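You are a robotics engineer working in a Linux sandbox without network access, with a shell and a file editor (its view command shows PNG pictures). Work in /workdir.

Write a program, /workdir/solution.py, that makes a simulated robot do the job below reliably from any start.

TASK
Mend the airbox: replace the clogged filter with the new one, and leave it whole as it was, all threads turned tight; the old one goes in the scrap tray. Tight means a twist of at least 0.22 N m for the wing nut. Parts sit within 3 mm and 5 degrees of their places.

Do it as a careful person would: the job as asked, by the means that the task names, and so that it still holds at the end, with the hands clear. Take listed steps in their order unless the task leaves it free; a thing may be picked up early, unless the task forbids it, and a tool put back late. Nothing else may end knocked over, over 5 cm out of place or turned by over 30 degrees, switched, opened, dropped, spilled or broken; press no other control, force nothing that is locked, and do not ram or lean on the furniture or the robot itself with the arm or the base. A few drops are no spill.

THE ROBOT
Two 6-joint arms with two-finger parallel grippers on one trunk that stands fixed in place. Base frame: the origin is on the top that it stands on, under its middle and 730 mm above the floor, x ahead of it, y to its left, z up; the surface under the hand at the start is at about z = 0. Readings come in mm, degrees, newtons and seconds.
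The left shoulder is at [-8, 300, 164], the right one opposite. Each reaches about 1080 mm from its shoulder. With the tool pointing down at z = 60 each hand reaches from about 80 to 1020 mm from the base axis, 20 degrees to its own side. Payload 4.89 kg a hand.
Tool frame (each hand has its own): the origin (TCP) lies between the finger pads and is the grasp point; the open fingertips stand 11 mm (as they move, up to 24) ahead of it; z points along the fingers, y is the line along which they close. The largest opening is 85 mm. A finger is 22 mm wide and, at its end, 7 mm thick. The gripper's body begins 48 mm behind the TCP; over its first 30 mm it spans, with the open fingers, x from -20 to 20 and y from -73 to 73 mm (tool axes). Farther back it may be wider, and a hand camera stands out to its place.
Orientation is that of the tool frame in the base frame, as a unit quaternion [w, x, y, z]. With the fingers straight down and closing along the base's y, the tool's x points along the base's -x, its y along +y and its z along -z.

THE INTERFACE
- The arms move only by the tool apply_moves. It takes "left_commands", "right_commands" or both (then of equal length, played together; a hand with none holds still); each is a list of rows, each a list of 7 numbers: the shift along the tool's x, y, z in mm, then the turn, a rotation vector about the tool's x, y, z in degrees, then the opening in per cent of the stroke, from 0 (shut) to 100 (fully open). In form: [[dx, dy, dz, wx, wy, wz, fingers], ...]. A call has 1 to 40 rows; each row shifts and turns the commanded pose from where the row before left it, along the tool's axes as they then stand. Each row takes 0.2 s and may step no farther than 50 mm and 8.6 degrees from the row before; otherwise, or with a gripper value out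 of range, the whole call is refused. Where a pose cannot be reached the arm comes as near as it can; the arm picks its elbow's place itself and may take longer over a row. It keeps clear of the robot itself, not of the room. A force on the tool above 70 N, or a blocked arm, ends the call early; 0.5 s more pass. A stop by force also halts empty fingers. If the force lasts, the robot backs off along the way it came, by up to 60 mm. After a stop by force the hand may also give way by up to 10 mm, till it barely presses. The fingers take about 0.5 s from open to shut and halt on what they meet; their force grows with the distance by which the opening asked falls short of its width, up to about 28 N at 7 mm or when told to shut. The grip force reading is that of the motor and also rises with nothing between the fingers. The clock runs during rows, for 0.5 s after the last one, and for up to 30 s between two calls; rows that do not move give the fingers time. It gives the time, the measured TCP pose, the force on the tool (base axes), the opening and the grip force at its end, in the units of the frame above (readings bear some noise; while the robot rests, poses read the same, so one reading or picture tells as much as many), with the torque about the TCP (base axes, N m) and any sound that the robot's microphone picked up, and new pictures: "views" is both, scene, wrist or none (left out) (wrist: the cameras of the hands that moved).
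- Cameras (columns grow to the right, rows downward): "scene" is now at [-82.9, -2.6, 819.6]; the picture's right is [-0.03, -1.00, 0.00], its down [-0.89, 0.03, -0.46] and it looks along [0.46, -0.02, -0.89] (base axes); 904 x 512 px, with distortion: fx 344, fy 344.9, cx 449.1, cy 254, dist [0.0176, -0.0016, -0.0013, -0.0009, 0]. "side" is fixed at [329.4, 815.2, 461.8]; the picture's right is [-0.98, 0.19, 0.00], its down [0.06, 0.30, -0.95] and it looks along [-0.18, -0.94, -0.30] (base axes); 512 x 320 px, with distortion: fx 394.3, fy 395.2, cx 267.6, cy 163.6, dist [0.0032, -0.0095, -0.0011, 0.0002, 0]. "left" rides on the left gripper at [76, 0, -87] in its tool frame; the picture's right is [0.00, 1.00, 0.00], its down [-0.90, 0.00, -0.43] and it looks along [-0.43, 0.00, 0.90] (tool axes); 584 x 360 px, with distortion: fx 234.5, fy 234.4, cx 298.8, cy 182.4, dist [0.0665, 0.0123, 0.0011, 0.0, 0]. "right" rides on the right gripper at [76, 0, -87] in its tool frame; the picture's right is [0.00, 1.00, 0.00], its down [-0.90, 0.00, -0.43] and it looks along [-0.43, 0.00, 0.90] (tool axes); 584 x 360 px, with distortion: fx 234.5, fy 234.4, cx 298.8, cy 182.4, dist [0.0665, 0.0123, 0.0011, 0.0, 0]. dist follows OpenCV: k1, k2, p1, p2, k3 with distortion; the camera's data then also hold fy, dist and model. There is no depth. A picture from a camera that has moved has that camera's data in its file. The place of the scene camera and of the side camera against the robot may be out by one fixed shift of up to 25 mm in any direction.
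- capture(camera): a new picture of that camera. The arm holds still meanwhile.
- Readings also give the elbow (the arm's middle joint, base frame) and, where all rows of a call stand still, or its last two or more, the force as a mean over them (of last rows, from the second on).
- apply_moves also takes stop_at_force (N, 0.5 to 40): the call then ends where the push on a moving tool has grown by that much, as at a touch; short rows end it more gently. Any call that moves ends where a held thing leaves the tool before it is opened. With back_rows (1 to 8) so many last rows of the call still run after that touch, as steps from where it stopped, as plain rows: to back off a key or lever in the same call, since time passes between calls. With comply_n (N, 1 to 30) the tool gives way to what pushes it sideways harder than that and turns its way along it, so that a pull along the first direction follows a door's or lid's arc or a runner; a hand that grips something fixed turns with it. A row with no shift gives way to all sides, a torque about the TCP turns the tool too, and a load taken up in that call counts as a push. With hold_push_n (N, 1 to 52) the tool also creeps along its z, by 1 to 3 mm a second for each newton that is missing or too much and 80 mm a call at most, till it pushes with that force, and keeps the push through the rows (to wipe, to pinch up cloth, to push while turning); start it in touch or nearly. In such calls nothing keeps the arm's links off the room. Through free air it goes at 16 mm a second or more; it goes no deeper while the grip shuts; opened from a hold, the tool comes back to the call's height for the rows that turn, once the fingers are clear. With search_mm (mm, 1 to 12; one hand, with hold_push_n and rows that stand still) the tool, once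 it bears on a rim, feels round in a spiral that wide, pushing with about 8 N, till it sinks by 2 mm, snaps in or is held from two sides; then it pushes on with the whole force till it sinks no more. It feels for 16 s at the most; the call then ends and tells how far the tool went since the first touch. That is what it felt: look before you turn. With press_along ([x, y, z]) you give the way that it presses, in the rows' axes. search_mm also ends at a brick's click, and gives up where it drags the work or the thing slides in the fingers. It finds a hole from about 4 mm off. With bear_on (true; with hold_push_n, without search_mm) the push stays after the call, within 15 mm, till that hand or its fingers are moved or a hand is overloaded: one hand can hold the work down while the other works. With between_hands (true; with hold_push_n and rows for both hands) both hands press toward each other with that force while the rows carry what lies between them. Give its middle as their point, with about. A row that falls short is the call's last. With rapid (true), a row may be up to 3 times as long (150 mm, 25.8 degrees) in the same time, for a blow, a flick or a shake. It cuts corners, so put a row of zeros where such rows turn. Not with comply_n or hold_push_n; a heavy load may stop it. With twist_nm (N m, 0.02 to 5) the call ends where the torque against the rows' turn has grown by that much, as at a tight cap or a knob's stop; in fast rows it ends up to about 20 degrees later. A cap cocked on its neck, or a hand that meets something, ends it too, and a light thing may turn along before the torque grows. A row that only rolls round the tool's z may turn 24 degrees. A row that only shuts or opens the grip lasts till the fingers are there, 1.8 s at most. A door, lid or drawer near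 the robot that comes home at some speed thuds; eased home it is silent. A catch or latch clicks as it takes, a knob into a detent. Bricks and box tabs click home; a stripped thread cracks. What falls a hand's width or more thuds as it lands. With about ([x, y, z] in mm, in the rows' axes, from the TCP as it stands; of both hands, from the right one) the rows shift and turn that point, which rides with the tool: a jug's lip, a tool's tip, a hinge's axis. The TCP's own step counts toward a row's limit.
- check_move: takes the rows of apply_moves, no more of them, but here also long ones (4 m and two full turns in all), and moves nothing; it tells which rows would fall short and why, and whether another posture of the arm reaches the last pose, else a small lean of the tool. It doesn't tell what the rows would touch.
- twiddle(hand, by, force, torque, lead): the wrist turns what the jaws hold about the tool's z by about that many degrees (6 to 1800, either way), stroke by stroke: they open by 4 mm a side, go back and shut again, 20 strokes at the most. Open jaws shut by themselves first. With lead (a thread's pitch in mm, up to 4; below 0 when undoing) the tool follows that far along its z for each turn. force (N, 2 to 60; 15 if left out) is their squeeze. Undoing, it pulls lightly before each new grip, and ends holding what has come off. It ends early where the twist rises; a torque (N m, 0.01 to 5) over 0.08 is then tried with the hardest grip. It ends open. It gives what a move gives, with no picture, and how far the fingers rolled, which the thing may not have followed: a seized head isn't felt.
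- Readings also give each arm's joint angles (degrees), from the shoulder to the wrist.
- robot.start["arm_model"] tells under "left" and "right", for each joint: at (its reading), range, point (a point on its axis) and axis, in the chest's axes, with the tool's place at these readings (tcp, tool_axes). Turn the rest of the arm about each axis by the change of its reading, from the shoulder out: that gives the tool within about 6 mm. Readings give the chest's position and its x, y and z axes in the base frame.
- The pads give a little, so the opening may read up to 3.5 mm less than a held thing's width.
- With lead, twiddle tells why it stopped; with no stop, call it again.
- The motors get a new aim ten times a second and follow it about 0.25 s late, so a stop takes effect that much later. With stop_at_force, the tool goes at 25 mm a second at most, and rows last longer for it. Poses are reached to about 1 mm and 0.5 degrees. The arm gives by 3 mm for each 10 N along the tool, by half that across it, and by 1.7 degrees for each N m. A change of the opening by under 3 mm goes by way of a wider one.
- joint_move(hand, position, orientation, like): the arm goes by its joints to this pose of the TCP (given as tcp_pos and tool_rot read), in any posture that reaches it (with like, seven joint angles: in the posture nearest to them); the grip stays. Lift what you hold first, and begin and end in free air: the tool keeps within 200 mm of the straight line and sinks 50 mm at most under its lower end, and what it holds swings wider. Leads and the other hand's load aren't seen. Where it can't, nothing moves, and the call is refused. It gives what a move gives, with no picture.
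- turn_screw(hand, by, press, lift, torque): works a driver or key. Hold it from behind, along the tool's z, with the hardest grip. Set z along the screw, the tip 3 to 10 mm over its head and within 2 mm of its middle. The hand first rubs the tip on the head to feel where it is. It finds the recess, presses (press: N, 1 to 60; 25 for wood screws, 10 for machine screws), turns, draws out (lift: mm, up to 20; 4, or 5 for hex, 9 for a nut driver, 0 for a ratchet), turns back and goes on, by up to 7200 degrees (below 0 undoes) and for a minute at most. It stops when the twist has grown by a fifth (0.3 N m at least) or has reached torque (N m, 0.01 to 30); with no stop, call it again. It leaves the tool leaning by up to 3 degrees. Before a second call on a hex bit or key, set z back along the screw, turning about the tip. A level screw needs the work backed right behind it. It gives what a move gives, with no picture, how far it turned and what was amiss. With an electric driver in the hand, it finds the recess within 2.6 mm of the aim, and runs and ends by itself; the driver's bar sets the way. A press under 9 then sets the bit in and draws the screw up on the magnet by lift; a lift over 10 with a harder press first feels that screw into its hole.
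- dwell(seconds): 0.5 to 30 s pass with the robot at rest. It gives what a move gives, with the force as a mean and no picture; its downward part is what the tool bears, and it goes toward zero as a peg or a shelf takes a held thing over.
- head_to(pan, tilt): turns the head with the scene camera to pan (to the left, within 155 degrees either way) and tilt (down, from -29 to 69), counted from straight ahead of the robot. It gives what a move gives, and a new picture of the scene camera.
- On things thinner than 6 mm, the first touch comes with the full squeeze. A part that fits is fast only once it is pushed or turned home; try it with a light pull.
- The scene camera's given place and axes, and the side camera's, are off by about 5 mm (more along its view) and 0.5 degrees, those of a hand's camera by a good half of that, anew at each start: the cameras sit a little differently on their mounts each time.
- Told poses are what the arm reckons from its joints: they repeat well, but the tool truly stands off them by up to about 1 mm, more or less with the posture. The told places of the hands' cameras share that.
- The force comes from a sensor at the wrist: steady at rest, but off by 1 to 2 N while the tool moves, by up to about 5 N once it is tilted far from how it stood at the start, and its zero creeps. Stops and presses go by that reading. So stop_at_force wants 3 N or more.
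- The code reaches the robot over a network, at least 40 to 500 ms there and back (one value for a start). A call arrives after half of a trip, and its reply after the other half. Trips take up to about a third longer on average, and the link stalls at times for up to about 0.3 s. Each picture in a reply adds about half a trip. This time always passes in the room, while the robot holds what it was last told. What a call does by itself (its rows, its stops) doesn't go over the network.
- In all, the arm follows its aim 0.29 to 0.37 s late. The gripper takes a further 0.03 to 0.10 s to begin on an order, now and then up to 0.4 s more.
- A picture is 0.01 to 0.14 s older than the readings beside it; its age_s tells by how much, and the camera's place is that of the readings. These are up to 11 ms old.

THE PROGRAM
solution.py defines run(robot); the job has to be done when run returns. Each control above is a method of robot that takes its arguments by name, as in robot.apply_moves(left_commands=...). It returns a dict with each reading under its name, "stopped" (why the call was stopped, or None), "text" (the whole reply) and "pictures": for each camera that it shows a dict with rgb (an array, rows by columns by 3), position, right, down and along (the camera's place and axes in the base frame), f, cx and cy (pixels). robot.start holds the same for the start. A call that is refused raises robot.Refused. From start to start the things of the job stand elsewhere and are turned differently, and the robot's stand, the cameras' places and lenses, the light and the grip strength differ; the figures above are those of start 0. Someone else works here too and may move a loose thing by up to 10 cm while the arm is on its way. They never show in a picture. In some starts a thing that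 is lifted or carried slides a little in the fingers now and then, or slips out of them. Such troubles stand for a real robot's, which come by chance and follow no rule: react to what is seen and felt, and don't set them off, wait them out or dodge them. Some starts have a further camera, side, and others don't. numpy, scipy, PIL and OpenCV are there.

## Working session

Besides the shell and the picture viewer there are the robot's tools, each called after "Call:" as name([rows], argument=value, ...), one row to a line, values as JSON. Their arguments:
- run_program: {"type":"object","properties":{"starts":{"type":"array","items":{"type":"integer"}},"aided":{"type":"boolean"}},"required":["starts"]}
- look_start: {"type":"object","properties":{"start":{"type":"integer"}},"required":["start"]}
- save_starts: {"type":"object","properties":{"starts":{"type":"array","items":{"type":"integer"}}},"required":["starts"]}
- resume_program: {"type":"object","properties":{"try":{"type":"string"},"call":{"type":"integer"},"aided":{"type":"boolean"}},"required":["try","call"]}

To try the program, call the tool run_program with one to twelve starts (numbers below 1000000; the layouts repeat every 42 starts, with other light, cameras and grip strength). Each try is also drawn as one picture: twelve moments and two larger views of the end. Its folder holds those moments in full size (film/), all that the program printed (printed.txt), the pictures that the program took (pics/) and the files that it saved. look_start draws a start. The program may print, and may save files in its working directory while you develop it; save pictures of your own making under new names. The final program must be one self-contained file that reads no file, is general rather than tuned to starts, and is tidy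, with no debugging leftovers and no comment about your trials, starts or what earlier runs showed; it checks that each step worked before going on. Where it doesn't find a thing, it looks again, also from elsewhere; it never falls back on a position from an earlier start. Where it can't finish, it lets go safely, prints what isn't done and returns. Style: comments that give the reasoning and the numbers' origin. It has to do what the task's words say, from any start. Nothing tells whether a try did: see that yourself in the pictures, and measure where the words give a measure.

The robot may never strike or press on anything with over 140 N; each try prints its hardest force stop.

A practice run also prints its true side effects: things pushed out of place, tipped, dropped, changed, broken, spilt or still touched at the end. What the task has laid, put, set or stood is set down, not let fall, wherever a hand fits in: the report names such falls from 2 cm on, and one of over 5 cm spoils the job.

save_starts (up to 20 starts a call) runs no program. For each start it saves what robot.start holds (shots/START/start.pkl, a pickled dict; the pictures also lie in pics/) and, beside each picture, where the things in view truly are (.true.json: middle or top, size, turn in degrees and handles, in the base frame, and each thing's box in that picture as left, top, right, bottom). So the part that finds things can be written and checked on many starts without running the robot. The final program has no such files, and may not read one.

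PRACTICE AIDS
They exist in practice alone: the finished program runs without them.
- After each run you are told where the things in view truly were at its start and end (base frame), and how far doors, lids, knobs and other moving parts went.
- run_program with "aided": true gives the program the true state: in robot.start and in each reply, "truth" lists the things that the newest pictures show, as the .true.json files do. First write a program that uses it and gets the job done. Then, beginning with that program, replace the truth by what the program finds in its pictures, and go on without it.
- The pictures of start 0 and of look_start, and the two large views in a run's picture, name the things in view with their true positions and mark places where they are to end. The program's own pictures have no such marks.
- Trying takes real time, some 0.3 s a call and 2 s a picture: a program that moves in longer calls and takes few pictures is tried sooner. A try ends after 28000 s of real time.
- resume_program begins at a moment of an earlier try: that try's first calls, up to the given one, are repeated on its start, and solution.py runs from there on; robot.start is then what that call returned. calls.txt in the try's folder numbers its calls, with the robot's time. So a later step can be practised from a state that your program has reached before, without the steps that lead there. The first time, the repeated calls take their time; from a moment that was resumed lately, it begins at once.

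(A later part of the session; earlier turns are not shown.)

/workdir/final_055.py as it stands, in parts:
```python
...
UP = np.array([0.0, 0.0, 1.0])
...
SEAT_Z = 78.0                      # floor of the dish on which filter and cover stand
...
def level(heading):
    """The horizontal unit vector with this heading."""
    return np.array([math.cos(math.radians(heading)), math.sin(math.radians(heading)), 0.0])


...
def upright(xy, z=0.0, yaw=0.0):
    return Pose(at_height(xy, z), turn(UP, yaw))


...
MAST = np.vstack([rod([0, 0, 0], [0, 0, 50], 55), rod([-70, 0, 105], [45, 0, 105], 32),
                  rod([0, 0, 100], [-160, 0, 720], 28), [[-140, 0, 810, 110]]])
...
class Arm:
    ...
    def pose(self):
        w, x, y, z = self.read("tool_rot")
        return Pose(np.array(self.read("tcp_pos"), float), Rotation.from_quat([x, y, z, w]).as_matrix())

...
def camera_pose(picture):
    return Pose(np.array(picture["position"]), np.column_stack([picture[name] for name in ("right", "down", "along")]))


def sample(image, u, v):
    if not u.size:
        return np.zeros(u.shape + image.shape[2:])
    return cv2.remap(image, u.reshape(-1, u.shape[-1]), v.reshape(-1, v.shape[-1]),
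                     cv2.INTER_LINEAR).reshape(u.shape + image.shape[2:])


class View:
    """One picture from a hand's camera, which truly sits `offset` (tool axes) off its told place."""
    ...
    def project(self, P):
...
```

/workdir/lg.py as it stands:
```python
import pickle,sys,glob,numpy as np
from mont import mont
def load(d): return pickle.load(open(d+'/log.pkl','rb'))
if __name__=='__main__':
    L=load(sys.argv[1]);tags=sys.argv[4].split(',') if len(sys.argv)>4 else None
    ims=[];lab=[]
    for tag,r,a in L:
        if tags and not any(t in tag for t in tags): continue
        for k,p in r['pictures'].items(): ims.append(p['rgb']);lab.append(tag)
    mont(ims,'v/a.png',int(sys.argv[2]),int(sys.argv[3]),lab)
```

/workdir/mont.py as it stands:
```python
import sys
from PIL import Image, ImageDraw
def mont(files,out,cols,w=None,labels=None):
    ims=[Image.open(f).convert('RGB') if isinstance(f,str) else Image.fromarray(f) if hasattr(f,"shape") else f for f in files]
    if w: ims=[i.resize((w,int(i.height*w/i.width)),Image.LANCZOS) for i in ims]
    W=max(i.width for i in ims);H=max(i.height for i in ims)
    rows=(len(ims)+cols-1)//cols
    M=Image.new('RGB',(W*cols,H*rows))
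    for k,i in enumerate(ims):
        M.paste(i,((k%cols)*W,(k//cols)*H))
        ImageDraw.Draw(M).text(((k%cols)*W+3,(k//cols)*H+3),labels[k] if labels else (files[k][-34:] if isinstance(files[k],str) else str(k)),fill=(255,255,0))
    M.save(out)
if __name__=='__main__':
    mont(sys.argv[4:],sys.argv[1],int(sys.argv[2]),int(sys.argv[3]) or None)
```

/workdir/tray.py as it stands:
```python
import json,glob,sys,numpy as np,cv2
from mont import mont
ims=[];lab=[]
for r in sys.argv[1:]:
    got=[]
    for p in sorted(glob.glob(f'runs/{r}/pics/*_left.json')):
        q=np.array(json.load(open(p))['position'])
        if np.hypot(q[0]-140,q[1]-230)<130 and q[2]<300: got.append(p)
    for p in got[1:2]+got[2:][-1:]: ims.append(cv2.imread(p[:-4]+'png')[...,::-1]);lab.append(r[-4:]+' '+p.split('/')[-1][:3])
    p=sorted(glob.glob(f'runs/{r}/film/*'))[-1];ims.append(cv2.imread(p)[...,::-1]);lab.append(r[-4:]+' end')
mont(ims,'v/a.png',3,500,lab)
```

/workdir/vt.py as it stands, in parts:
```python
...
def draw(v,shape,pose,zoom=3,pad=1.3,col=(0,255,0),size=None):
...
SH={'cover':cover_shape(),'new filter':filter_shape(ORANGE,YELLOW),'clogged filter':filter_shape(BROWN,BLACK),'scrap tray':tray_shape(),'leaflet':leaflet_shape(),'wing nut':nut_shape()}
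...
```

Call:
run_program(starts=[3024,3025,3026,3028,3029,3030,3031,3032,3033,3035,3036,3037])

```text
start 3024: the program ran to its end; ended at 613 s after 300 calls; force stops 0; side effects: none; picture: runs/056_start3024/film.png
truly, at the start (base frame, mm): new filter middle [27.0, -222.0, 33.0], turned 158.0 degrees; airbox cover middle [130.0, -100.0, 121.0], turned -90.0 degrees; wing nut middle [130.0, -100.0, 174.0], turned -90.0 degrees; scrap tray top [140.0, 230.0, 4.0], turned -90.0 degrees; leaflet middle [401.0, -71.0, 133.0], turned -101.0 degrees
truly, at the end (base frame, mm): airbox cover middle [130.0, -101.0, 121.0], turned -90.0 degrees; wing nut middle [130.0, -100.0, 173.0], turned 80.0 degrees; clogged filter middle [140.0, 230.0, 37.0], turned 117.0 degrees; scrap tray top [140.0, 230.0, 4.0], turned -90.0 degrees; leaflet middle [401.0, -71.0, 133.0], turned -101.0 degrees; scrap tray middle [140.0, 230.0, 15.0], turned -90.0 degrees
The wing nut is tightened to 0.56 N m.
The airbox is mended.

start 3025: the program ran to its end; ended at 701 s after 325 calls; force stops 0; side effects: none; picture: runs/056_start3025/film.png
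truly, at the start (base frame, mm): new filter middle [152.0, -265.0, 33.0], turned -145.0 degrees; airbox cover middle [130.0, -100.0, 121.0], turned -90.0 degrees; wing nut middle [130.0, -100.0, 174.0], turned -90.0 degrees; scrap tray top [140.0, 230.0, 4.0], turned -90.0 degrees; leaflet middle [386.0, -161.0, 133.0], turned -83.0 degrees
truly, at the end (base frame, mm): new filter middle [130.0, -101.0, 111.0], turned -145.0 degrees; airbox cover middle [130.0, -100.0, 121.0], turned -88.0 degrees; wing nut middle [130.0, -100.0, 173.0], turned -98.0 degrees; clogged filter middle [142.0, 230.0, 37.0], turned 119.0 degrees; leaflet middle [386.0, -161.0, 133.0], turned -83.0 degrees; scrap tray middle [140.0, 230.0, 15.0], turned -90.0 degrees
cover: it slipped out of the fingers
The wing nut is tightened to 0.48 N m.
The airbox is mended.

start 3026: the program ran to its end; ended at 638 s after 319 calls; force stops 0; side effects: none; picture: runs/056_start3026/film.png
truly, at the start (base frame, mm): new filter middle [277.0, -133.0, 33.0], turned 151.0 degrees; airbox cover middle [130.0, -100.0, 121.0], turned -90.0 degrees; wing nut middle [130.0, -100.0, 174.0], turned -90.0 degrees; scrap tray top [140.0, 230.0, 4.0], turned -90.0 degrees; leaflet middle [468.0, -135.0, 133.0], turned -84.0 degrees
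truly, at the end (base frame, mm): new filter middle [130.0, -100.0, 111.0], turned 151.0 degrees; airbox cover middle [130.0, -99.0, 121.0], turned -90.0 degrees; wing nut middle [130.0, -100.0, 173.0], turned 83.0 degrees; clogged filter middle [141.0, 227.0, 37.0], turned 119.0 degrees; scrap tray top [140.0, 230.0, 4.0], turned -90.0 degrees; leaflet middle [468.0, -135.0, 133.0], turned -84.0 degrees; scrap tray middle [140.0, 230.0, 15.0], turned -90.0 degrees
The wing nut is tightened to 0.42 N m.
The airbox is mended.

start 3028: the program ran to its end; ended at 580 s after 322 calls; force stops 0; side effects: none; picture: runs/056_start3028/film.png
truly, at the start (base frame, mm): new filter middle [177.0, -366.0, 33.0], turned 10.0 degrees; airbox cover middle [130.0, -100.0, 121.0], turned -90.0 degrees; wing nut middle [130.0, -100.0, 174.0], turned -90.0 degrees; scrap tray top [140.0, 230.0, 4.0], turned -90.0 degrees; leaflet middle [447.0, -93.0, 133.0], turned -75.0 degrees
truly, at the end (base frame, mm): new filter middle [129.0, -101.0, 111.0], turned 12.0 degrees; airbox cover middle [130.0, -101.0, 121.0], turned -91.0 degrees; wing nut middle [130.0, -100.0, 173.0], turned 82.0 degrees; clogged filter middle [143.0, 228.0, 37.0], turned 117.0 degrees; leaflet middle [447.0, -93.0, 133.0], turned -75.0 degrees; scrap tray middle [140.0, 230.0, 15.0], turned -90.0 degrees
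The wing nut is tightened to 0.47 N m.
The airbox is mended.

start 3029: the program ran to its end; ended at 601 s after 304 calls; force stops 0; side effects: none; picture: runs/056_start3029/film.png
truly, at the start (base frame, mm): new filter middle [158.0, -230.0, 33.0], turned -55.0 degrees; airbox cover middle [130.0, -100.0, 121.0], turned -90.0 degrees; wing nut middle [130.0, -100.0, 174.0], turned -90.0 degrees; scrap tray top [140.0, 230.0, 4.0], turned -90.0 degrees; leaflet middle [488.0, -111.0, 133.0], turned -102.0 degrees
truly, at the end (base frame, mm): new filter middle [131.0, -100.0, 111.0], turned -56.0 degrees; airbox cover middle [130.0, -101.0, 121.0], turned -90.0 degrees; wing nut middle [130.0, -100.0, 173.0], turned 79.0 degrees; clogged filter middle [146.0, 231.0, 37.0], turned 117.0 degrees; scrap tray top [140.0, 230.0, 4.0], turned -90.0 degrees; leaflet middle [488.0, -111.0, 133.0], turned -102.0 degrees; scrap tray middle [140.0, 230.0, 15.0], turned -90.0 degrees
The wing nut is tightened to 0.47 N m.
The airbox is mended.

start 3030: the program ran to its end; ended at 613 s after 303 calls; force stops 0; side effects: none; picture: runs/056_start3030/film.png
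truly, at the start (base frame, mm): new filter middle [194.0, -319.0, 33.0], turned 104.0 degrees; airbox cover middle [130.0, -100.0, 121.0], turned -90.0 degrees; wing nut middle [130.0, -100.0, 174.0], turned -90.0 degrees; scrap tray top [140.0, 230.0, 4.0], turned -90.0 degrees; leaflet middle [399.0, 25.0, 133.0], turned -92.0 degrees
truly, at the end (base frame, mm): airbox cover middle [130.0, -100.0, 121.0], turned -89.0 degrees; wing nut middle [130.0, -100.0, 173.0], turned -100.0 degrees; clogged filter middle [145.0, 227.0, 37.0], turned 119.0 degrees; scrap tray top [140.0, 230.0, 4.0], turned -90.0 degrees; leaflet middle [399.0, 25.0, 133.0], turned -92.0 degrees; scrap tray middle [140.0, 230.0, 15.0], turned -90.0 degrees
The wing nut is tightened to 0.53 N m.
The airbox is mended.

start 3031: the program ran to its end; ended at 700 s after 320 calls; force stops 0; side effects: none; picture: runs/056_start3031/film.png
truly, at the start (base frame, mm): new filter middle [289.0, -202.0, 33.0], turned 63.0 degrees; airbox cover middle [130.0, -100.0, 121.0], turned -90.0 degrees; wing nut middle [130.0, -100.0, 174.0], turned -90.0 degrees; scrap tray top [140.0, 230.0, 4.0], turned -90.0 degrees; leaflet middle [477.0, -33.0, 133.0], turned -79.0 degrees
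truly, at the end (base frame, mm): new filter middle [130.0, -99.0, 111.0], turned 64.0 degrees; airbox cover middle [130.0, -101.0, 121.0], turned -90.0 degrees; wing nut middle [130.0, -100.0, 173.0], turned 83.0 degrees; clogged filter middle [142.0, 227.0, 37.0], turned 117.0 degrees; scrap tray top [140.0, 230.0, 4.0], turned -90.0 degrees; leaflet middle [477.0, -33.0, 133.0], turned -79.0 degrees; scrap tray middle [140.0, 230.0, 15.0], turned -90.0 degrees
The wing nut is tightened to 0.47 N m.
The airbox is mended.

start 3032: the program ran to its end; ended at 568 s after 294 calls; force stops 0; side effects: none; picture: runs/056_start3032/film.png
truly, at the start (base frame, mm): new filter middle [138.0, -238.0, 33.0], turned 28.0 degrees; airbox cover middle [130.0, -100.0, 121.0], turned -90.0 degrees; wing nut middle [130.0, -100.0, 174.0], turned -90.0 degrees; scrap tray top [140.0, 230.0, 4.0], turned -90.0 degrees; leaflet middle [404.0, -230.0, 133.0], turned -93.0 degrees
truly, at the end (base frame, mm): airbox cover middle [130.0, -100.0, 121.0], turned -90.0 degrees; wing nut middle [130.0, -100.0, 173.0], turned 81.0 degrees; clogged filter middle [137.0, 228.0, 37.0], turned 30.0 degrees; scrap tray top [140.0, 230.0, 4.0], turned -90.0 degrees; leaflet middle [404.0, -230.0, 133.0], turned -93.0 degrees; scrap tray middle [140.0, 230.0, 15.0], turned -90.0 degrees
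The wing nut is tightened to 0.47 N m.
The airbox is mended.

start 3033: the program ran to its end; ended at 626 s after 308 calls; force stops 0; side effects: none; picture: runs/056_start3033/film.png
truly, at the start (base frame, mm): new filter middle [8.0, -152.0, 33.0], turned -5.0 degrees; airbox cover middle [130.0, -100.0, 121.0], turned -90.0 degrees; wing nut middle [130.0, -100.0, 174.0], turned -90.0 degrees; scrap tray top [140.0, 230.0, 4.0], turned -90.0 degrees; leaflet middle [424.0, -100.0, 133.0], turned -91.0 degrees
truly, at the end (base frame, mm): new filter middle [130.0, -99.0, 111.0], turned -4.0 degrees; airbox cover middle [130.0, -100.0, 121.0], turned -90.0 degrees; wing nut middle [130.0, -100.0, 173.0], turned -100.0 degrees; clogged filter middle [141.0, 230.0, 37.0], turned 117.0 degrees; scrap tray top [140.0, 230.0, 4.0], turned -90.0 degrees; leaflet middle [424.0, -100.0, 133.0], turned -91.0 degrees; scrap tray middle [140.0, 230.0, 15.0], turned -90.0 degrees
The wing nut is tightened to 0.46 N m.
The airbox is mended.

start 3035: the program ran to its end; ended at 552 s after 307 calls; force stops 0; side effects: none; picture: runs/056_start3035/film.png
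truly, at the start (base frame, mm): new filter middle [91.0, -274.0, 33.0], turned -72.0 degrees; airbox cover middle [130.0, -100.0, 121.0], turned -90.0 degrees; wing nut middle [130.0, -100.0, 174.0], turned -90.0 degrees; scrap tray top [140.0, 230.0, 4.0], turned -90.0 degrees; leaflet middle [408.0, -91.0, 133.0], turned -73.0 degrees
truly, at the end (base frame, mm): new filter middle [130.0, -99.0, 111.0], turned -72.0 degrees; airbox cover middle [130.0, -100.0, 121.0], turned -90.0 degrees; wing nut middle [130.0, -100.0, 173.0], turned 81.0 degrees; clogged filter middle [144.0, 226.0, 37.0], turned 117.0 degrees; scrap tray top [140.0, 230.0, 4.0], turned -90.0 degrees; leaflet middle [408.0, -91.0, 133.0], turned -73.0 degrees; scrap tray middle [140.0, 230.0, 15.0], turned -90.0 degrees
The wing nut is tightened to 0.42 N m.
The airbox is mended.

start 3036: the program ran to its end; ended at 572 s after 305 calls; force stops 0; side effects: none; picture: runs/056_start3036/film.png
truly, at the start (base frame, mm): new filter middle [162.0, -245.0, 33.0], turned 46.0 degrees; airbox cover middle [130.0, -100.0, 121.0], turned -90.0 degrees; wing nut middle [130.0, -100.0, 174.0], turned -90.0 degrees; scrap tray top [140.0, 230.0, 4.0], turned -90.0 degrees; leaflet middle [450.0, 4.0, 133.0], turned -77.0 degrees
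truly, at the end (base frame, mm): new filter middle [130.0, -100.0, 111.0], turned 46.0 degrees; airbox cover middle [130.0, -100.0, 121.0], turned -90.0 degrees; wing nut middle [130.0, -100.0, 173.0], turned 79.0 degrees; clogged filter middle [144.0, 230.0, 37.0], turned 119.0 degrees; scrap tray top [140.0, 230.0, 4.0], turned -90.0 degrees; leaflet middle [450.0, 4.0, 133.0], turned -77.0 degrees; scrap tray middle [140.0, 230.0, 15.0], turned -90.0 degrees
The wing nut is tightened to 0.47 N m.
The airbox is mended.

start 3037: the program ran to its end; ended at 784 s after 374 calls; force stops 0; side effects: none; picture: runs/056_start3037/film.png
truly, at the start (base frame, mm): new filter middle [230.0, -207.0, 33.0], turned -46.0 degrees; airbox cover middle [130.0, -100.0, 121.0], turned -90.0 degrees; wing nut middle [130.0, -100.0, 174.0], turned -90.0 degrees; scrap tray top [140.0, 230.0, 4.0], turned -90.0 degrees; leaflet middle [429.0, -100.0, 133.0], turned -89.0 degrees
truly, at the end (base frame, mm): new filter middle [130.0, -100.0, 111.0], turned -42.0 degrees; airbox cover middle [129.0, -99.0, 121.0], turned -91.0 degrees; wing nut middle [130.0, -100.0, 173.0], turned 88.0 degrees; clogged filter middle [144.0, 228.0, 37.0], turned 30.0 degrees; scrap tray top [140.0, 230.0, 4.0], turned -90.0 degrees; leaflet middle [429.0, -100.0, 133.0], turned -89.0 degrees; scrap tray middle [140.0, 230.0, 15.0], turned -90.0 degrees
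cover: it slipped out of the fingers
new filter: it slipped out of the fingers
The wing nut is tightened to 0.44 N m.
The airbox is mended.
```

```bash
cd /workdir && cat > seat.py <<'E'
# last hand picture with the orange cap at its seated place, model outline drawn on it
from vt import *
import json
ims=[];lab=[]
for r in sys.argv[1:]:
    n=int(r.split('start')[1]);stud=(170,100) if n%42 in(3,23,28,39) else (370,0) if n%42 in(17,37) else (130,-100);pose=upright(stud,SEAT_Z)
    for f in sorted(glob.glob(r+'/pics/*.json'))[::-1]:
        if not f.endswith(('left.json','right.json')): continue
        j=json.load(open(f));j['rgb']=cv2.imread(f[:-4]+'png')[...,::-1].copy();v=View('left',j,camera_pose(j),85.,np.zeros(3),MAST,[]);v.open[:]=1
        u,w=v.project(pose.p+np.array([[15*level(h)+66*UP for h in range(0,360,30)]]));t=np.median(sample(v.tint,u,w)[0],axis=0)
        if t[0]>.5 and t[1]<-.25 and np.linalg.norm(v.position-pose.p)>205: ims.append(draw(v,SH['new filter'],pose));lab.append(f'{n} {f[-14:]}');break
mont(ims,'v/a.png',4,labels=lab)
E
OMP_NUM_THREADS=1 python3 seat.py runs/056_start3024 runs/056_start3030 runs/056_start3032
```

```text
(no output)
```

View /workdir/v/a.png

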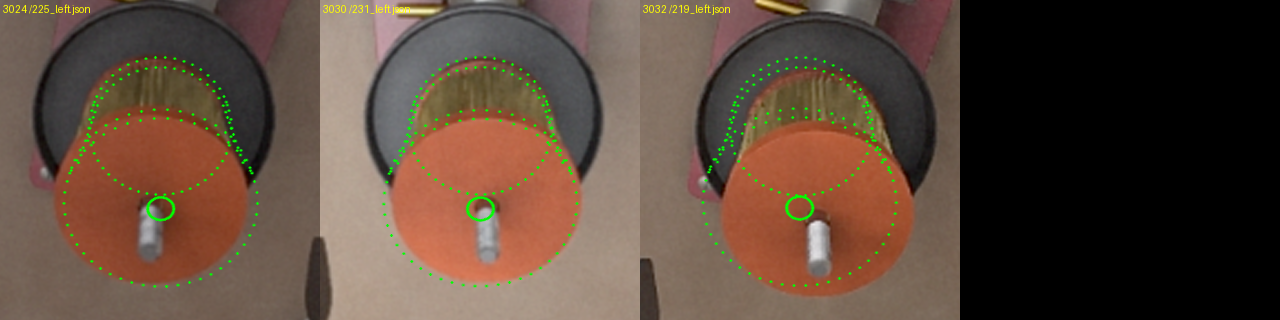

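Call:
run_program(starts=[3038,3039,3040,3043,3044,3046,3048,3049,3050,3053,3054,3055])

```text
start 3038: the program ran to its end; ended at 577 s after 300 calls; force stops 0; side effects: none; picture: runs/057_start3038/film.png
truly, at the start (base frame, mm): new filter middle [231.0, -196.0, 33.0], turned -176.0 degrees; airbox cover middle [130.0, -100.0, 121.0], turned -90.0 degrees; wing nut middle [130.0, -100.0, 174.0], turned -90.0 degrees; leaflet middle [441.0, -49.0, 133.0], turned -99.0 degrees
truly, at the end (base frame, mm): new filter middle [130.0, -101.0, 111.0], turned -176.0 degrees; airbox cover middle [130.0, -100.0, 121.0], turned -90.0 degrees; wing nut middle [130.0, -100.0, 173.0], turned 83.0 degrees; leaflet middle [441.0, -49.0, 133.0], turned -99.0 degrees; scrap tray middle [140.0, 230.0, 15.0], turned -90.0 degrees
The wing nut is tightened to 0.49 N m.
The airbox is mended.

start 3039: the program ran to its end; ended at 678 s after 304 calls; force stops 0; side effects: none; picture: runs/057_start3039/film.png
truly, at the start (base frame, mm): new filter middle [246.0, -157.0, 33.0], turned 42.0 degrees; airbox cover middle [130.0, -100.0, 121.0], turned -90.0 degrees; wing nut middle [130.0, -100.0, 174.0], turned -90.0 degrees; scrap tray top [140.0, 230.0, 4.0], turned -90.0 degrees; leaflet middle [434.0, -105.0, 133.0], turned -93.0 degrees
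truly, at the end (base frame, mm): new filter middle [130.0, -101.0, 111.0], turned 43.0 degrees; airbox cover middle [131.0, -100.0, 121.0], turned -90.0 degrees; wing nut middle [130.0, -100.0, 173.0], turned 84.0 degrees; clogged filter middle [142.0, 232.0, 37.0], turned 119.0 degrees; scrap tray top [140.0, 230.0, 4.0], turned -90.0 degrees; leaflet middle [434.0, -105.0, 133.0], turned -93.0 degrees; scrap tray middle [140.0, 230.0, 15.0], turned -90.0 degrees
The wing nut is tightened to 0.44 N m.
The airbox is mended.

start 3040: the program ran to its end; ended at 582 s after 309 calls; force stops 0; side effects: none; picture: runs/057_start3040/film.png
truly, at the start (base frame, mm): new filter middle [80.0, -276.0, 33.0], turned 92.0 degrees; airbox cover middle [130.0, -100.0, 121.0], turned -90.0 degrees; wing nut middle [130.0, -100.0, 174.0], turned -90.0 degrees; scrap tray top [140.0, 230.0, 4.0], turned -90.0 degrees; leaflet middle [475.0, -191.0, 133.0], turned -98.0 degrees
truly, at the end (base frame, mm): new filter middle [129.0, -99.0, 111.0], turned 91.0 degrees; airbox cover middle [130.0, -100.0, 121.0], turned -90.0 degrees; wing nut middle [130.0, -100.0, 173.0], turned 85.0 degrees; clogged filter middle [143.0, 230.0, 37.0], turned 119.0 degrees; scrap tray top [140.0, 230.0, 4.0], turned -90.0 degrees; leaflet middle [475.0, -191.0, 133.0], turned -98.0 degrees; scrap tray middle [140.0, 230.0, 15.0], turned -90.0 degrees
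The wing nut is tightened to 0.47 N m.
The airbox is mended.

start 3043: the program ran to its end; ended at 874 s after 430 calls; force stops 0; side effects: none; picture: runs/057_start3043/film.png
truly, at the start (base frame, mm): new filter middle [119.0, -226.0, 33.0], turned -48.0 degrees; airbox cover middle [130.0, -100.0, 121.0], turned -90.0 degrees; wing nut middle [130.0, -100.0, 174.0], turned -90.0 degrees; leaflet middle [389.0, -131.0, 133.0], turned -73.0 degrees
truly, at the end (base frame, mm): new filter middle [131.0, -100.0, 111.0], turned -42.0 degrees; airbox cover middle [130.0, -100.0, 121.0], turned -90.0 degrees; wing nut middle [130.0, -100.0, 173.0], turned -97.0 degrees; clogged filter middle [144.0, 232.0, 37.0], turned 119.0 degrees; scrap tray top [140.0, 230.0, 4.0], turned -90.0 degrees; leaflet middle [389.0, -131.0, 133.0], turned -73.0 degrees; scrap tray middle [140.0, 230.0, 15.0], turned -90.0 degrees
wing nut: it slipped out of the fingers
cover: it slipped out of the fingers
new filter: it slipped out of the fingers
wing nut: it needs a better grip
The wing nut is tightened to 0.47 N m.
The airbox is mended.

start 3044: the program ran to its end; ended at 602 s after 304 calls; force stops 0; side effects: none; picture: runs/057_start3044/film.png
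truly, at the start (base frame, mm): new filter middle [93.0, -224.0, 33.0], turned 173.0 degrees; airbox cover middle [130.0, -100.0, 121.0], turned -90.0 degrees; wing nut middle [130.0, -100.0, 174.0], turned -90.0 degrees; scrap tray top [140.0, 230.0, 4.0], turned -90.0 degrees; leaflet middle [414.0, -146.0, 133.0], turned -92.0 degrees
truly, at the end (base frame, mm): new filter middle [130.0, -101.0, 111.0], turned 172.0 degrees; airbox cover middle [130.0, -100.0, 121.0], turned -90.0 degrees; wing nut middle [130.0, -100.0, 173.0], turned 82.0 degrees; clogged filter middle [135.0, 230.0, 37.0], turned 30.0 degrees; leaflet middle [414.0, -146.0, 133.0], turned -92.0 degrees; scrap tray middle [140.0, 230.0, 15.0], turned -90.0 degrees
The wing nut is tightened to 0.43 N m.
The airbox is mended.

start 3046: the program ran to its end; ended at 662 s after 392 calls; force stops 0; side effects: none; picture: runs/057_start3046/film.png
truly, at the start (base frame, mm): new filter middle [41.0, -256.0, 33.0], turned -84.0 degrees; airbox cover middle [130.0, -100.0, 121.0], turned -90.0 degrees; wing nut middle [130.0, -100.0, 174.0], turned -90.0 degrees; scrap tray top [140.0, 230.0, 4.0], turned -90.0 degrees; leaflet middle [408.0, -7.0, 133.0], turned -86.0 degrees
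truly, at the end (base frame, mm): new filter middle [130.0, -101.0, 111.0], turned -84.0 degrees; airbox cover middle [129.0, -100.0, 121.0], turned -90.0 degrees; wing nut middle [130.0, -100.0, 173.0], turned -85.0 degrees; clogged filter middle [143.0, 230.0, 37.0], turned 119.0 degrees; scrap tray top [140.0, 230.0, 4.0], turned -90.0 degrees; leaflet middle [408.0, -7.0, 133.0], turned -86.0 degrees; scrap tray middle [140.0, 230.0, 15.0], turned -90.0 degrees
wing nut: it slipped out of the fingers
wing nut: it slipped out of the fingers
The wing nut is tightened to 0.44 N m.
The airbox is mended.

start 3048: the program ran to its end; ended at 646 s after 321 calls; force stops 0; side effects: none; picture: runs/057_start3048/film.png
truly, at the start (base frame, mm): new filter middle [154.0, -231.0, 33.0], turned 147.0 degrees; airbox cover middle [130.0, -100.0, 121.0], turned -90.0 degrees; wing nut middle [130.0, -100.0, 174.0], turned -90.0 degrees; scrap tray top [140.0, 230.0, 4.0], turned -90.0 degrees; leaflet middle [469.0, -99.0, 133.0], turned -104.0 degrees
truly, at the end (base frame, mm): new filter middle [130.0, -101.0, 111.0], turned 147.0 degrees; airbox cover middle [130.0, -101.0, 121.0], turned -90.0 degrees; wing nut middle [130.0, -100.0, 173.0], turned 79.0 degrees; clogged filter middle [141.0, 230.0, 37.0], turned 119.0 degrees; scrap tray top [140.0, 230.0, 4.0], turned -90.0 degrees; leaflet middle [469.0, -99.0, 133.0], turned -104.0 degrees; scrap tray middle [140.0, 230.0, 15.0], turned -90.0 degrees
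The wing nut is tightened to 0.46 N m.
The airbox is mended.

start 3049: the program ran to its end; ended at 585 s after 309 calls; force stops 0; side effects: none; picture: runs/057_start3049/film.png
truly, at the start (base frame, mm): new filter middle [31.0, -170.0, 33.0], turned 84.0 degrees; airbox cover middle [130.0, -100.0, 121.0], turned -90.0 degrees; wing nut middle [130.0, -100.0, 174.0], turned -90.0 degrees; scrap tray top [140.0, 230.0, 4.0], turned -90.0 degrees; leaflet middle [391.0, -16.0, 133.0], turned -98.0 degrees
truly, at the end (base frame, mm): new filter middle [130.0, -99.0, 111.0], turned 84.0 degrees; airbox cover middle [130.0, -101.0, 121.0], turned -90.0 degrees; wing nut middle [130.0, -100.0, 173.0], turned -103.0 degrees; clogged filter middle [144.0, 226.0, 37.0], turned 118.0 degrees; scrap tray top [140.0, 230.0, 4.0], turned -90.0 degrees; leaflet middle [391.0, -16.0, 133.0], turned -98.0 degrees; scrap tray middle [140.0, 230.0, 15.0], turned -90.0 degrees
The wing nut is tightened to 0.48 N m.
The airbox is mended.

start 3050: the program ran to its end; ended at 603 s after 330 calls; force stops 0; side effects: none; picture: runs/057_start3050/film.png
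truly, at the start (base frame, mm): new filter middle [-3.0, -190.0, 33.0], turned 6.0 degrees; airbox cover middle [130.0, -100.0, 121.0], turned -90.0 degrees; wing nut middle [130.0, -100.0, 174.0], turned -90.0 degrees; scrap tray top [140.0, 230.0, 4.0], turned -90.0 degrees; leaflet middle [385.0, -190.0, 133.0], turned -104.0 degrees
truly, at the end (base frame, mm): new filter middle [130.0, -99.0, 111.0], turned 30.0 degrees; airbox cover middle [131.0, -100.0, 121.0], turned -90.0 degrees; wing nut middle [130.0, -100.0, 173.0], turned 82.0 degrees; clogged filter middle [140.0, 228.0, 37.0], turned 117.0 degrees; scrap tray top [140.0, 230.0, 4.0], turned -90.0 degrees; leaflet middle [385.0, -190.0, 133.0], turned -104.0 degrees; scrap tray middle [140.0, 230.0, 15.0], turned -90.0 degrees
wing nut: it slipped out of the fingers
The wing nut is tightened to 0.45 N m.
The airbox is mended.

start 3053: the program ran to its end; ended at 619 s after 310 calls; force stops 0; side effects: none; picture: runs/057_start3053/film.png
truly, at the start (base frame, mm): new filter middle [127.0, -240.0, 33.0], turned -20.0 degrees; airbox cover middle [130.0, -100.0, 121.0], turned -90.0 degrees; wing nut middle [130.0, -100.0, 174.0], turned -90.0 degrees; scrap tray top [140.0, 230.0, 4.0], turned -90.0 degrees; leaflet middle [421.0, -16.0, 133.0], turned -85.0 degrees
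truly, at the end (base frame, mm): new filter middle [130.0, -101.0, 111.0], turned -20.0 degrees; airbox cover middle [131.0, -100.0, 121.0], turned -90.0 degrees; wing nut middle [130.0, -100.0, 173.0], turned 59.0 degrees; clogged filter middle [140.0, 230.0, 37.0], turned 119.0 degrees; scrap tray top [140.0, 230.0, 4.0], turned -90.0 degrees; leaflet middle [421.0, -16.0, 133.0], turned -85.0 degrees; scrap tray middle [140.0, 230.0, 15.0], turned -90.0 degrees
The wing nut is tightened to 0.48 N m.
The airbox is mended.

start 3054: the program ran to its end; ended at 690 s after 391 calls; force stops 0; side effects: none; picture: runs/057_start3054/film.png
truly, at the start (base frame, mm): new filter middle [174.0, -277.0, 33.0], turned -42.0 degrees; airbox cover middle [130.0, -100.0, 121.0], turned -90.0 degrees; wing nut middle [130.0, -100.0, 174.0], turned -90.0 degrees; scrap tray top [140.0, 230.0, 4.0], turned -90.0 degrees; leaflet middle [439.0, 19.0, 133.0], turned -93.0 degrees
truly, at the end (base frame, mm): new filter middle [130.0, -100.0, 111.0], turned -42.0 degrees; airbox cover middle [130.0, -100.0, 121.0], turned -90.0 degrees; wing nut middle [130.0, -100.0, 173.0], turned 82.0 degrees; clogged filter middle [142.0, 229.0, 37.0], turned 114.0 degrees; scrap tray top [140.0, 230.0, 4.0], turned -90.0 degrees; leaflet middle [439.0, 19.0, 133.0], turned -93.0 degrees; scrap tray middle [140.0, 230.0, 15.0], turned -90.0 degrees
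wing nut: it slipped out of the fingers
clogged filter: it slipped out of the fingers
cover: it slipped out of the fingers
The wing nut is tightened to 0.45 N m.
The airbox is mended.

start 3055: the program ran to its end; ended at 780 s after 423 calls; force stops 0; side effects: none; picture: runs/057_start3055/film.png
truly, at the start (base frame, mm): new filter middle [99.0, -253.0, 33.0], turned 10.0 degrees; airbox cover middle [130.0, -100.0, 121.0], turned -90.0 degrees; wing nut middle [130.0, -100.0, 174.0], turned -90.0 degrees; scrap tray top [140.0, 230.0, 4.0], turned -90.0 degrees; leaflet middle [392.0, -106.0, 133.0], turned -92.0 degrees
truly, at the end (base frame, mm): new filter middle [130.0, -100.0, 111.0], turned 14.0 degrees; airbox cover middle [130.0, -99.0, 121.0], turned -97.0 degrees; wing nut middle [130.0, -100.0, 173.0], turned 88.0 degrees; clogged filter middle [141.0, 228.0, 37.0], turned 73.0 degrees; scrap tray top [140.0, 230.0, 4.0], turned -90.0 degrees; leaflet middle [392.0, -106.0, 133.0], turned -92.0 degrees; scrap tray middle [140.0, 230.0, 15.0], turned -90.0 degrees
clogged filter: it slipped out of the fingers
cover: it slipped out of the fingers
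cover: it slipped out of the fingers
cover: it slipped out of the fingers
The wing nut is tightened to 0.42 N m.
The airbox is mended.
```

```bash
cd /workdir && OMP_NUM_THREADS=1 python3 tray.py runs/057_start3038
```

```text
Traceback (most recent call last):
  File "/workdir/tray.py", line 10, in <module>
    p=sorted(glob.glob(f'runs/{r}/film/*'))[-1];ims.append(cv2.imread(p)[...,::-1]);lab.append(r[-4:]+' end')
      ~~~~~~~~~~~~~~~~~~~~~~~~~~~~~~~~~~~~~^^^^
IndexError: list index out of range
```

View /workdir/v/a.png

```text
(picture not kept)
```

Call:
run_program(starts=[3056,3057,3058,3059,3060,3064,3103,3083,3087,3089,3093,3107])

```text
start 3056: the program ran to its end; ended at 660 s after 315 calls; force stops 0; side effects: none; picture: runs/058_start3056/film.png
truly, at the start (base frame, mm): new filter middle [36.0, -183.0, 33.0], turned 83.0 degrees; airbox cover middle [130.0, -100.0, 121.0], turned -90.0 degrees; wing nut middle [130.0, -100.0, 174.0], turned -90.0 degrees; leaflet middle [428.0, -197.0, 133.0], turned -100.0 degrees
truly, at the end (base frame, mm): new filter middle [130.0, -101.0, 111.0], turned 83.0 degrees; airbox cover middle [130.0, -100.0, 121.0], turned -90.0 degrees; wing nut middle [130.0, -100.0, 173.0], turned 79.0 degrees; clogged filter middle [143.0, 228.0, 37.0], turned 119.0 degrees; leaflet middle [428.0, -197.0, 133.0], turned -100.0 degrees; scrap tray middle [140.0, 230.0, 15.0], turned -90.0 degrees
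The wing nut is tightened to 0.53 N m.
The airbox is mended.

start 3057: the program ran to its end; ended at 650 s after 319 calls; force stops 0; side effects: none; picture: runs/058_start3057/film.png
truly, at the start (base frame, mm): new filter middle [177.0, -212.0, 33.0], turned 63.0 degrees; airbox cover middle [130.0, -100.0, 121.0], turned -90.0 degrees; wing nut middle [130.0, -100.0, 174.0], turned -90.0 degrees; scrap tray top [140.0, 230.0, 4.0], turned -90.0 degrees; leaflet middle [422.0, -41.0, 133.0], turned -81.0 degrees
truly, at the end (base frame, mm): new filter middle [131.0, -100.0, 111.0], turned 62.0 degrees; airbox cover middle [130.0, -100.0, 121.0], turned -90.0 degrees; wing nut middle [130.0, -100.0, 173.0], turned -98.0 degrees; clogged filter middle [142.0, 228.0, 37.0], turned 119.0 degrees; scrap tray top [140.0, 230.0, 4.0], turned -90.0 degrees; leaflet middle [422.0, -41.0, 133.0], turned -81.0 degrees; scrap tray middle [140.0, 230.0, 15.0], turned -90.0 degrees
The wing nut is tightened to 0.44 N m.
The airbox is mended.

start 3058: the program ran to its end; ended at 593 s after 298 calls; force stops 0; side effects: none; picture: runs/058_start3058/film.png
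truly, at the start (base frame, mm): new filter middle [36.0, -231.0, 33.0], turned -33.0 degrees; airbox cover middle [130.0, -100.0, 121.0], turned -90.0 degrees; wing nut middle [130.0, -100.0, 174.0], turned -90.0 degrees; scrap tray top [140.0, 230.0, 4.0], turned -90.0 degrees; leaflet middle [404.0, -41.0, 133.0], turned -87.0 degrees
truly, at the end (base frame, mm): new filter middle [130.0, -101.0, 111.0], turned -33.0 degrees; airbox cover middle [131.0, -100.0, 121.0], turned -90.0 degrees; wing nut middle [130.0, -100.0, 173.0], turned -100.0 degrees; clogged filter middle [143.0, 230.0, 37.0], turned 30.0 degrees; scrap tray top [140.0, 230.0, 4.0], turned -90.0 degrees; leaflet middle [404.0, -41.0, 133.0], turned -87.0 degrees; scrap tray middle [140.0, 230.0, 15.0], turned -90.0 degrees
The wing nut is tightened to 0.47 N m.
The airbox is mended.

start 3059: the program ran to its end; ended at 569 s after 306 calls; force stops 0; side effects: none; picture: runs/058_start3059/film.png
truly, at the start (base frame, mm): new filter middle [202.0, -297.0, 33.0], turned -72.0 degrees; airbox cover middle [130.0, -100.0, 121.0], turned -90.0 degrees; wing nut middle [130.0, -100.0, 174.0], turned -90.0 degrees; scrap tray top [140.0, 230.0, 4.0], turned -90.0 degrees; leaflet middle [412.0, -86.0, 133.0], turned -71.0 degrees
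truly, at the end (base frame, mm): new filter middle [130.0, -101.0, 111.0], turned -71.0 degrees; airbox cover middle [129.0, -100.0, 121.0], turned -90.0 degrees; wing nut middle [130.0, -100.0, 173.0], turned -95.0 degrees; clogged filter middle [142.0, 231.0, 37.0], turned 119.0 degrees; scrap tray top [140.0, 230.0, 4.0], turned -90.0 degrees; leaflet middle [412.0, -86.0, 133.0], turned -71.0 degrees; scrap tray middle [140.0, 230.0, 15.0], turned -90.0 degrees
The wing nut is tightened to 0.46 N m.
The airbox is mended.

start 3060: the program ran to its end; ended at 575 s after 315 calls; force stops 0; side effects: none; picture: runs/058_start3060/film.png
truly, at the start (base frame, mm): new filter middle [215.0, -242.0, 33.0], turned 121.0 degrees; airbox cover middle [130.0, -100.0, 121.0], turned -90.0 degrees; wing nut middle [130.0, -100.0, 174.0], turned -90.0 degrees; scrap tray top [140.0, 230.0, 4.0], turned -90.0 degrees; leaflet middle [481.0, -72.0, 133.0], turned -102.0 degrees
truly, at the end (base frame, mm): new filter middle [129.0, -100.0, 111.0], turned 121.0 degrees; airbox cover middle [130.0, -101.0, 121.0], turned -90.0 degrees; wing nut middle [130.0, -100.0, 173.0], turned 83.0 degrees; clogged filter middle [140.0, 205.0, 37.0], turned 87.0 degrees; scrap tray top [140.0, 230.0, 4.0], turned -90.0 degrees; leaflet middle [481.0, -72.0, 133.0], turned -102.0 degrees; scrap tray middle [140.0, 230.0, 15.0], turned -90.0 degrees
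The wing nut is tightened to 0.46 N m.
The airbox is mended.

start 3064: the program ran to its end; ended at 605 s after 303 calls; force stops 0; side effects: none; picture: runs/058_start3064/film.png
truly, at the start (base frame, mm): new filter middle [240.0, -78.0, 33.0], turned 76.0 degrees; airbox cover middle [130.0, -100.0, 121.0], turned -90.0 degrees; wing nut middle [130.0, -100.0, 174.0], turned -90.0 degrees; scrap tray top [140.0, 230.0, 4.0], turned -90.0 degrees; leaflet middle [441.0, -199.0, 133.0], turned -93.0 degrees
truly, at the end (base frame, mm): new filter middle [131.0, -100.0, 111.0], turned 77.0 degrees; airbox cover middle [130.0, -100.0, 121.0], turned -90.0 degrees; wing nut middle [130.0, -100.0, 173.0], turned 80.0 degrees; clogged filter middle [142.0, 227.0, 37.0], turned 120.0 degrees; scrap tray top [140.0, 230.0, 4.0], turned -90.0 degrees; leaflet middle [441.0, -199.0, 133.0], turned -93.0 degrees; scrap tray middle [140.0, 230.0, 15.0], turned -90.0 degrees
The wing nut is tightened to 0.52 N m.
The airbox is mended.

start 3103: the program ran to its end; ended at 610 s after 303 calls; force stops 0; side effects: none; picture: runs/058_start3103/film.png
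truly, at the start (base frame, mm): new filter middle [506.0, -3.0, 33.0], turned 179.0 degrees; airbox cover middle [370.0, 0.0, 121.0], turned 90.0 degrees; wing nut middle [370.0, 0.0, 174.0], turned 90.0 degrees; scrap tray top [360.0, -330.0, 4.0], turned 90.0 degrees; scrap tray middle [360.0, -330.0, 15.0], turned 90.0 degrees; leaflet middle [173.0, 71.0, 133.0], turned 90.0 degrees
truly, at the end (base frame, mm): new filter middle [369.0, 0.0, 111.0], turned 179.0 degrees; airbox cover middle [371.0, 1.0, 121.0], turned 90.0 degrees; wing nut middle [370.0, 0.0, 173.0], turned 8.0 degrees; clogged filter middle [355.0, -332.0, 37.0], turned -120.0 degrees; scrap tray top [360.0, -330.0, 4.0], turned 90.0 degrees; leaflet middle [173.0, 71.0, 133.0], turned 90.0 degrees; scrap tray middle [360.0, -330.0, 15.0], turned 90.0 degrees
The wing nut is tightened to 0.44 N m.
The airbox is mended.

start 3083: the program ran to its end; ended at 687 s after 336 calls; force stops 0; side effects: none; picture: runs/058_start3083/film.png
truly, at the start (base frame, mm): new filter middle [381.0, 193.0, 33.0], turned 7.0 degrees; airbox cover middle [370.0, 0.0, 121.0], turned 90.0 degrees; wing nut middle [370.0, 0.0, 174.0], turned 90.0 degrees; scrap tray top [360.0, -330.0, 4.0], turned 90.0 degrees
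truly, at the end (base frame, mm): new filter middle [371.0, 0.0, 111.0], turned 7.0 degrees; airbox cover middle [370.0, 0.0, 121.0], turned 90.0 degrees; wing nut middle [370.0, 0.0, 173.0], turned 4.0 degrees; clogged filter middle [359.0, -331.0, 37.0], turned -116.0 degrees; scrap tray top [360.0, -330.0, 4.0], turned 90.0 degrees; leaflet middle [171.0, 83.0, 133.0], turned 87.0 degrees; scrap tray middle [360.0, -330.0, 15.0], turned 90.0 degrees
cover: it slipped out of the fingers
The wing nut is tightened to 0.46 N m.
The airbox is mended.

start 3087: the program ran to its end; ended at 692 s after 380 calls; force stops 0; side effects: none; picture: runs/058_start3087/film.png
truly, at the start (base frame, mm): new filter middle [83.0, -275.0, 33.0], turned -83.0 degrees; airbox cover middle [130.0, -100.0, 121.0], turned -90.0 degrees; wing nut middle [130.0, -100.0, 174.0], turned -90.0 degrees; scrap tray top [140.0, 230.0, 4.0], turned -90.0 degrees; leaflet middle [358.0, -2.0, 133.0], turned -85.0 degrees
truly, at the end (base frame, mm): new filter middle [130.0, -101.0, 111.0], turned -83.0 degrees; airbox cover middle [130.0, -100.0, 121.0], turned -90.0 degrees; wing nut middle [130.0, -100.0, 173.0], turned 85.0 degrees; clogged filter middle [143.0, 208.0, 37.0], turned 57.0 degrees; leaflet middle [358.0, -2.0, 133.0], turned -85.0 degrees; scrap tray middle [140.0, 231.0, 15.0], turned -90.0 degrees
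wing nut: it slipped out of the fingers
wing nut: it needs a better grip
wing nut: it needs a better grip
The wing nut is tightened to 0.42 N m.
The airbox is mended.

start 3089: the program ran to its end; ended at 566 s after 306 calls; force stops 0; side effects: none; picture: runs/058_start3089/film.png
truly, at the start (base frame, mm): new filter middle [51.0, 213.0, 33.0], turned -18.0 degrees; airbox cover middle [170.0, 100.0, 121.0], turned 90.0 degrees; wing nut middle [170.0, 100.0, 174.0], turned 90.0 degrees; scrap tray top [160.0, -230.0, 4.0], turned 90.0 degrees
truly, at the end (base frame, mm): new filter middle [170.0, 100.0, 111.0], turned -47.0 degrees; airbox cover middle [170.0, 100.0, 121.0], turned 90.0 degrees; wing nut middle [170.0, 100.0, 173.0], turned 36.0 degrees; clogged filter middle [159.0, -229.0, 37.0], turned -30.0 degrees; scrap tray top [160.0, -230.0, 4.0], turned 90.0 degrees; leaflet middle [-175.0, 80.0, 133.0], turned 90.0 degrees; scrap tray middle [160.0, -230.0, 15.0], turned 90.0 degrees
The wing nut is tightened to 0.42 N m.
The airbox is mended.

start 3093: the program ran to its end; ended at 680 s after 311 calls; force stops 0; side effects: none; picture: runs/058_start3093/film.png
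truly, at the start (base frame, mm): new filter middle [132.0, -289.0, 33.0], turned 101.0 degrees; airbox cover middle [130.0, -100.0, 121.0], turned -90.0 degrees; wing nut middle [130.0, -100.0, 174.0], turned -90.0 degrees; scrap tray top [140.0, 230.0, 4.0], turned -90.0 degrees; leaflet middle [375.0, 20.0, 133.0], turned -100.0 degrees
truly, at the end (base frame, mm): new filter middle [130.0, -101.0, 111.0], turned 101.0 degrees; airbox cover middle [130.0, -100.0, 121.0], turned -90.0 degrees; wing nut middle [130.0, -100.0, 173.0], turned -95.0 degrees; clogged filter middle [144.0, 229.0, 37.0], turned 119.0 degrees; scrap tray top [140.0, 230.0, 4.0], turned -90.0 degrees; leaflet middle [375.0, 20.0, 133.0], turned -100.0 degrees; scrap tray middle [140.0, 230.0, 15.0], turned -90.0 degrees
The wing nut is tightened to 0.42 N m.
The airbox is mended.

start 3107: the program ran to its end; ended at 934 s after 486 calls; force stops 0; side effects: none; picture: runs/058_start3107/film.png
truly, at the start (base frame, mm): new filter middle [14.0, -159.0, 33.0], turned 5.0 degrees; airbox cover middle [130.0, -100.0, 121.0], turned -90.0 degrees; wing nut middle [130.0, -100.0, 174.0], turned -90.0 degrees; scrap tray top [140.0, 230.0, 4.0], turned -90.0 degrees; leaflet middle [356.0, -27.0, 133.0], turned -89.0 degrees
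truly, at the end (base frame, mm): new filter middle [130.0, -101.0, 111.0], turned -30.0 degrees; airbox cover middle [129.0, -99.0, 121.0], turned -93.0 degrees; wing nut middle [130.0, -100.0, 173.0], turned -93.0 degrees; clogged filter middle [142.0, 229.0, 37.0], turned 117.0 degrees; scrap tray top [140.0, 230.0, 4.0], turned -90.0 degrees; leaflet middle [356.0, -27.0, 133.0], turned -89.0 degrees; scrap tray middle [140.0, 230.0, 15.0], turned -90.0 degrees
cover: it slipped out of the fingers
cover: it slipped out of the fingers
cover: it needs a better grip
cover: it needs a better grip
wing nut: it slipped out of the fingers
wing nut: it needs a better grip
The wing nut is tightened to 0.42 N m.
The airbox is mended.
```

```bash
cd /workdir && OMP_NUM_THREADS=1 python3 tray.py 057_start3038; for r in runs/05[5-8]_start*; do cmp -s $r/solution.py solution.py || echo differs $r; done; grep -l "slipped" runs/05[5-8]_start*/printed.txt | wc -l; cat runs/05[5-8]_start*/printed.txt | sed 's/[0-9.]\+ N m/X/' | sort | uniq -c; cat runs/05[5-8]_start*/printed.txt | grep -o '[0-9.]\+ N m' | sort -n | sed -n '1p;$p'; for r in runs/058_start*; do echo $r $(grep -c slipped $r/printed.txt); done | awk '$2>0'
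```

```text
15
     48 The airbox is mended.
     48 The wing nut is tightened to X.
      3 clogged filter: it slipped out of the fingers
      2 cover: it needs a better grip
     14 cover: it slipped out of the fingers
      1 new filter: it does not keep still
      2 new filter: it needs a better grip
      3 new filter: it slipped out of the fingers
      4 wing nut: it needs a better grip
      7 wing nut: it slipped out of the fingers
0.42 N m
0.56 N m
runs/058_start3083 1
runs/058_start3087 1
runs/058_start3107 3
```

View /workdir/v/a.png

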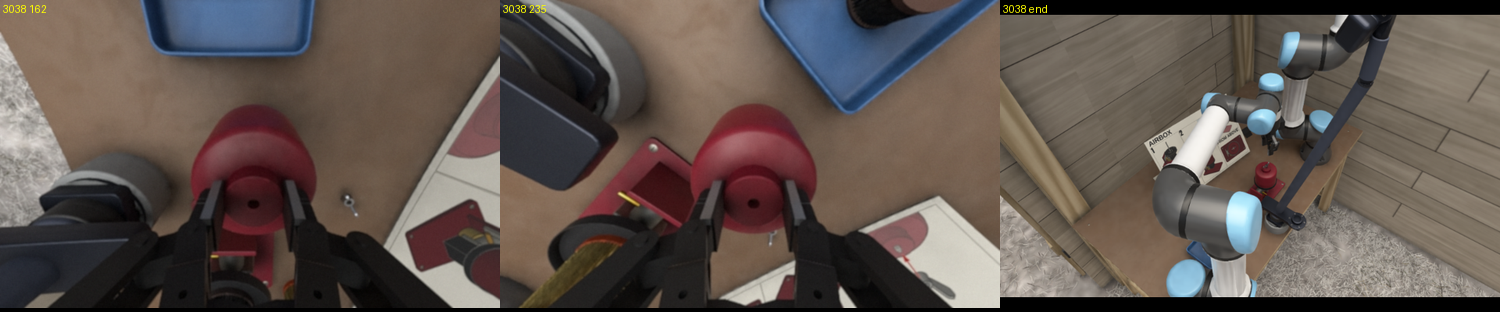

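```bash
cd /workdir && cmp solution.py final_055.py && echo same && python3 lint.py; grep -nE '^\s*(import|from) ' solution.py; echo --; grep -nE 'open\(|pickle|truth|imwrite|np\.load|sleep|TODO|debug' solution.py; echo --; grep -nE 'print\(' solution.py; echo --; grep -nEi '(#|""").*\b(trial|trials|starts|earlier|runs|layout|tried|showed|practice)\b' solution.py
```

```text
same
unused def run
1695 lines
8:import math
9:from collections import namedtuple
10:from contextlib import suppress
11:from itertools import islice, product
13:import cv2
14:import numpy as np
15:from scipy.spatial.transform import Rotation
--
--
1277:                print(f"{part.name}: {trouble}")
1651:        print(f"The wing nut is tightened to {arm.twist - slack:.2f} N m.")
1693:            print(f"Stopped: {trouble}. Not done: " + "; ".join(name for name, _ in steps[index:]))
1695:    print("The airbox is mended.")
--
860:    """The best (certainty, pose) that starts with the shape's middle at one of these places.
1075:        """The airbox's base; its x runs toward the tray, on whose side the bracket stands."""
1477:            """Whether the next grip can stand it up. No place is tried twice."""
```

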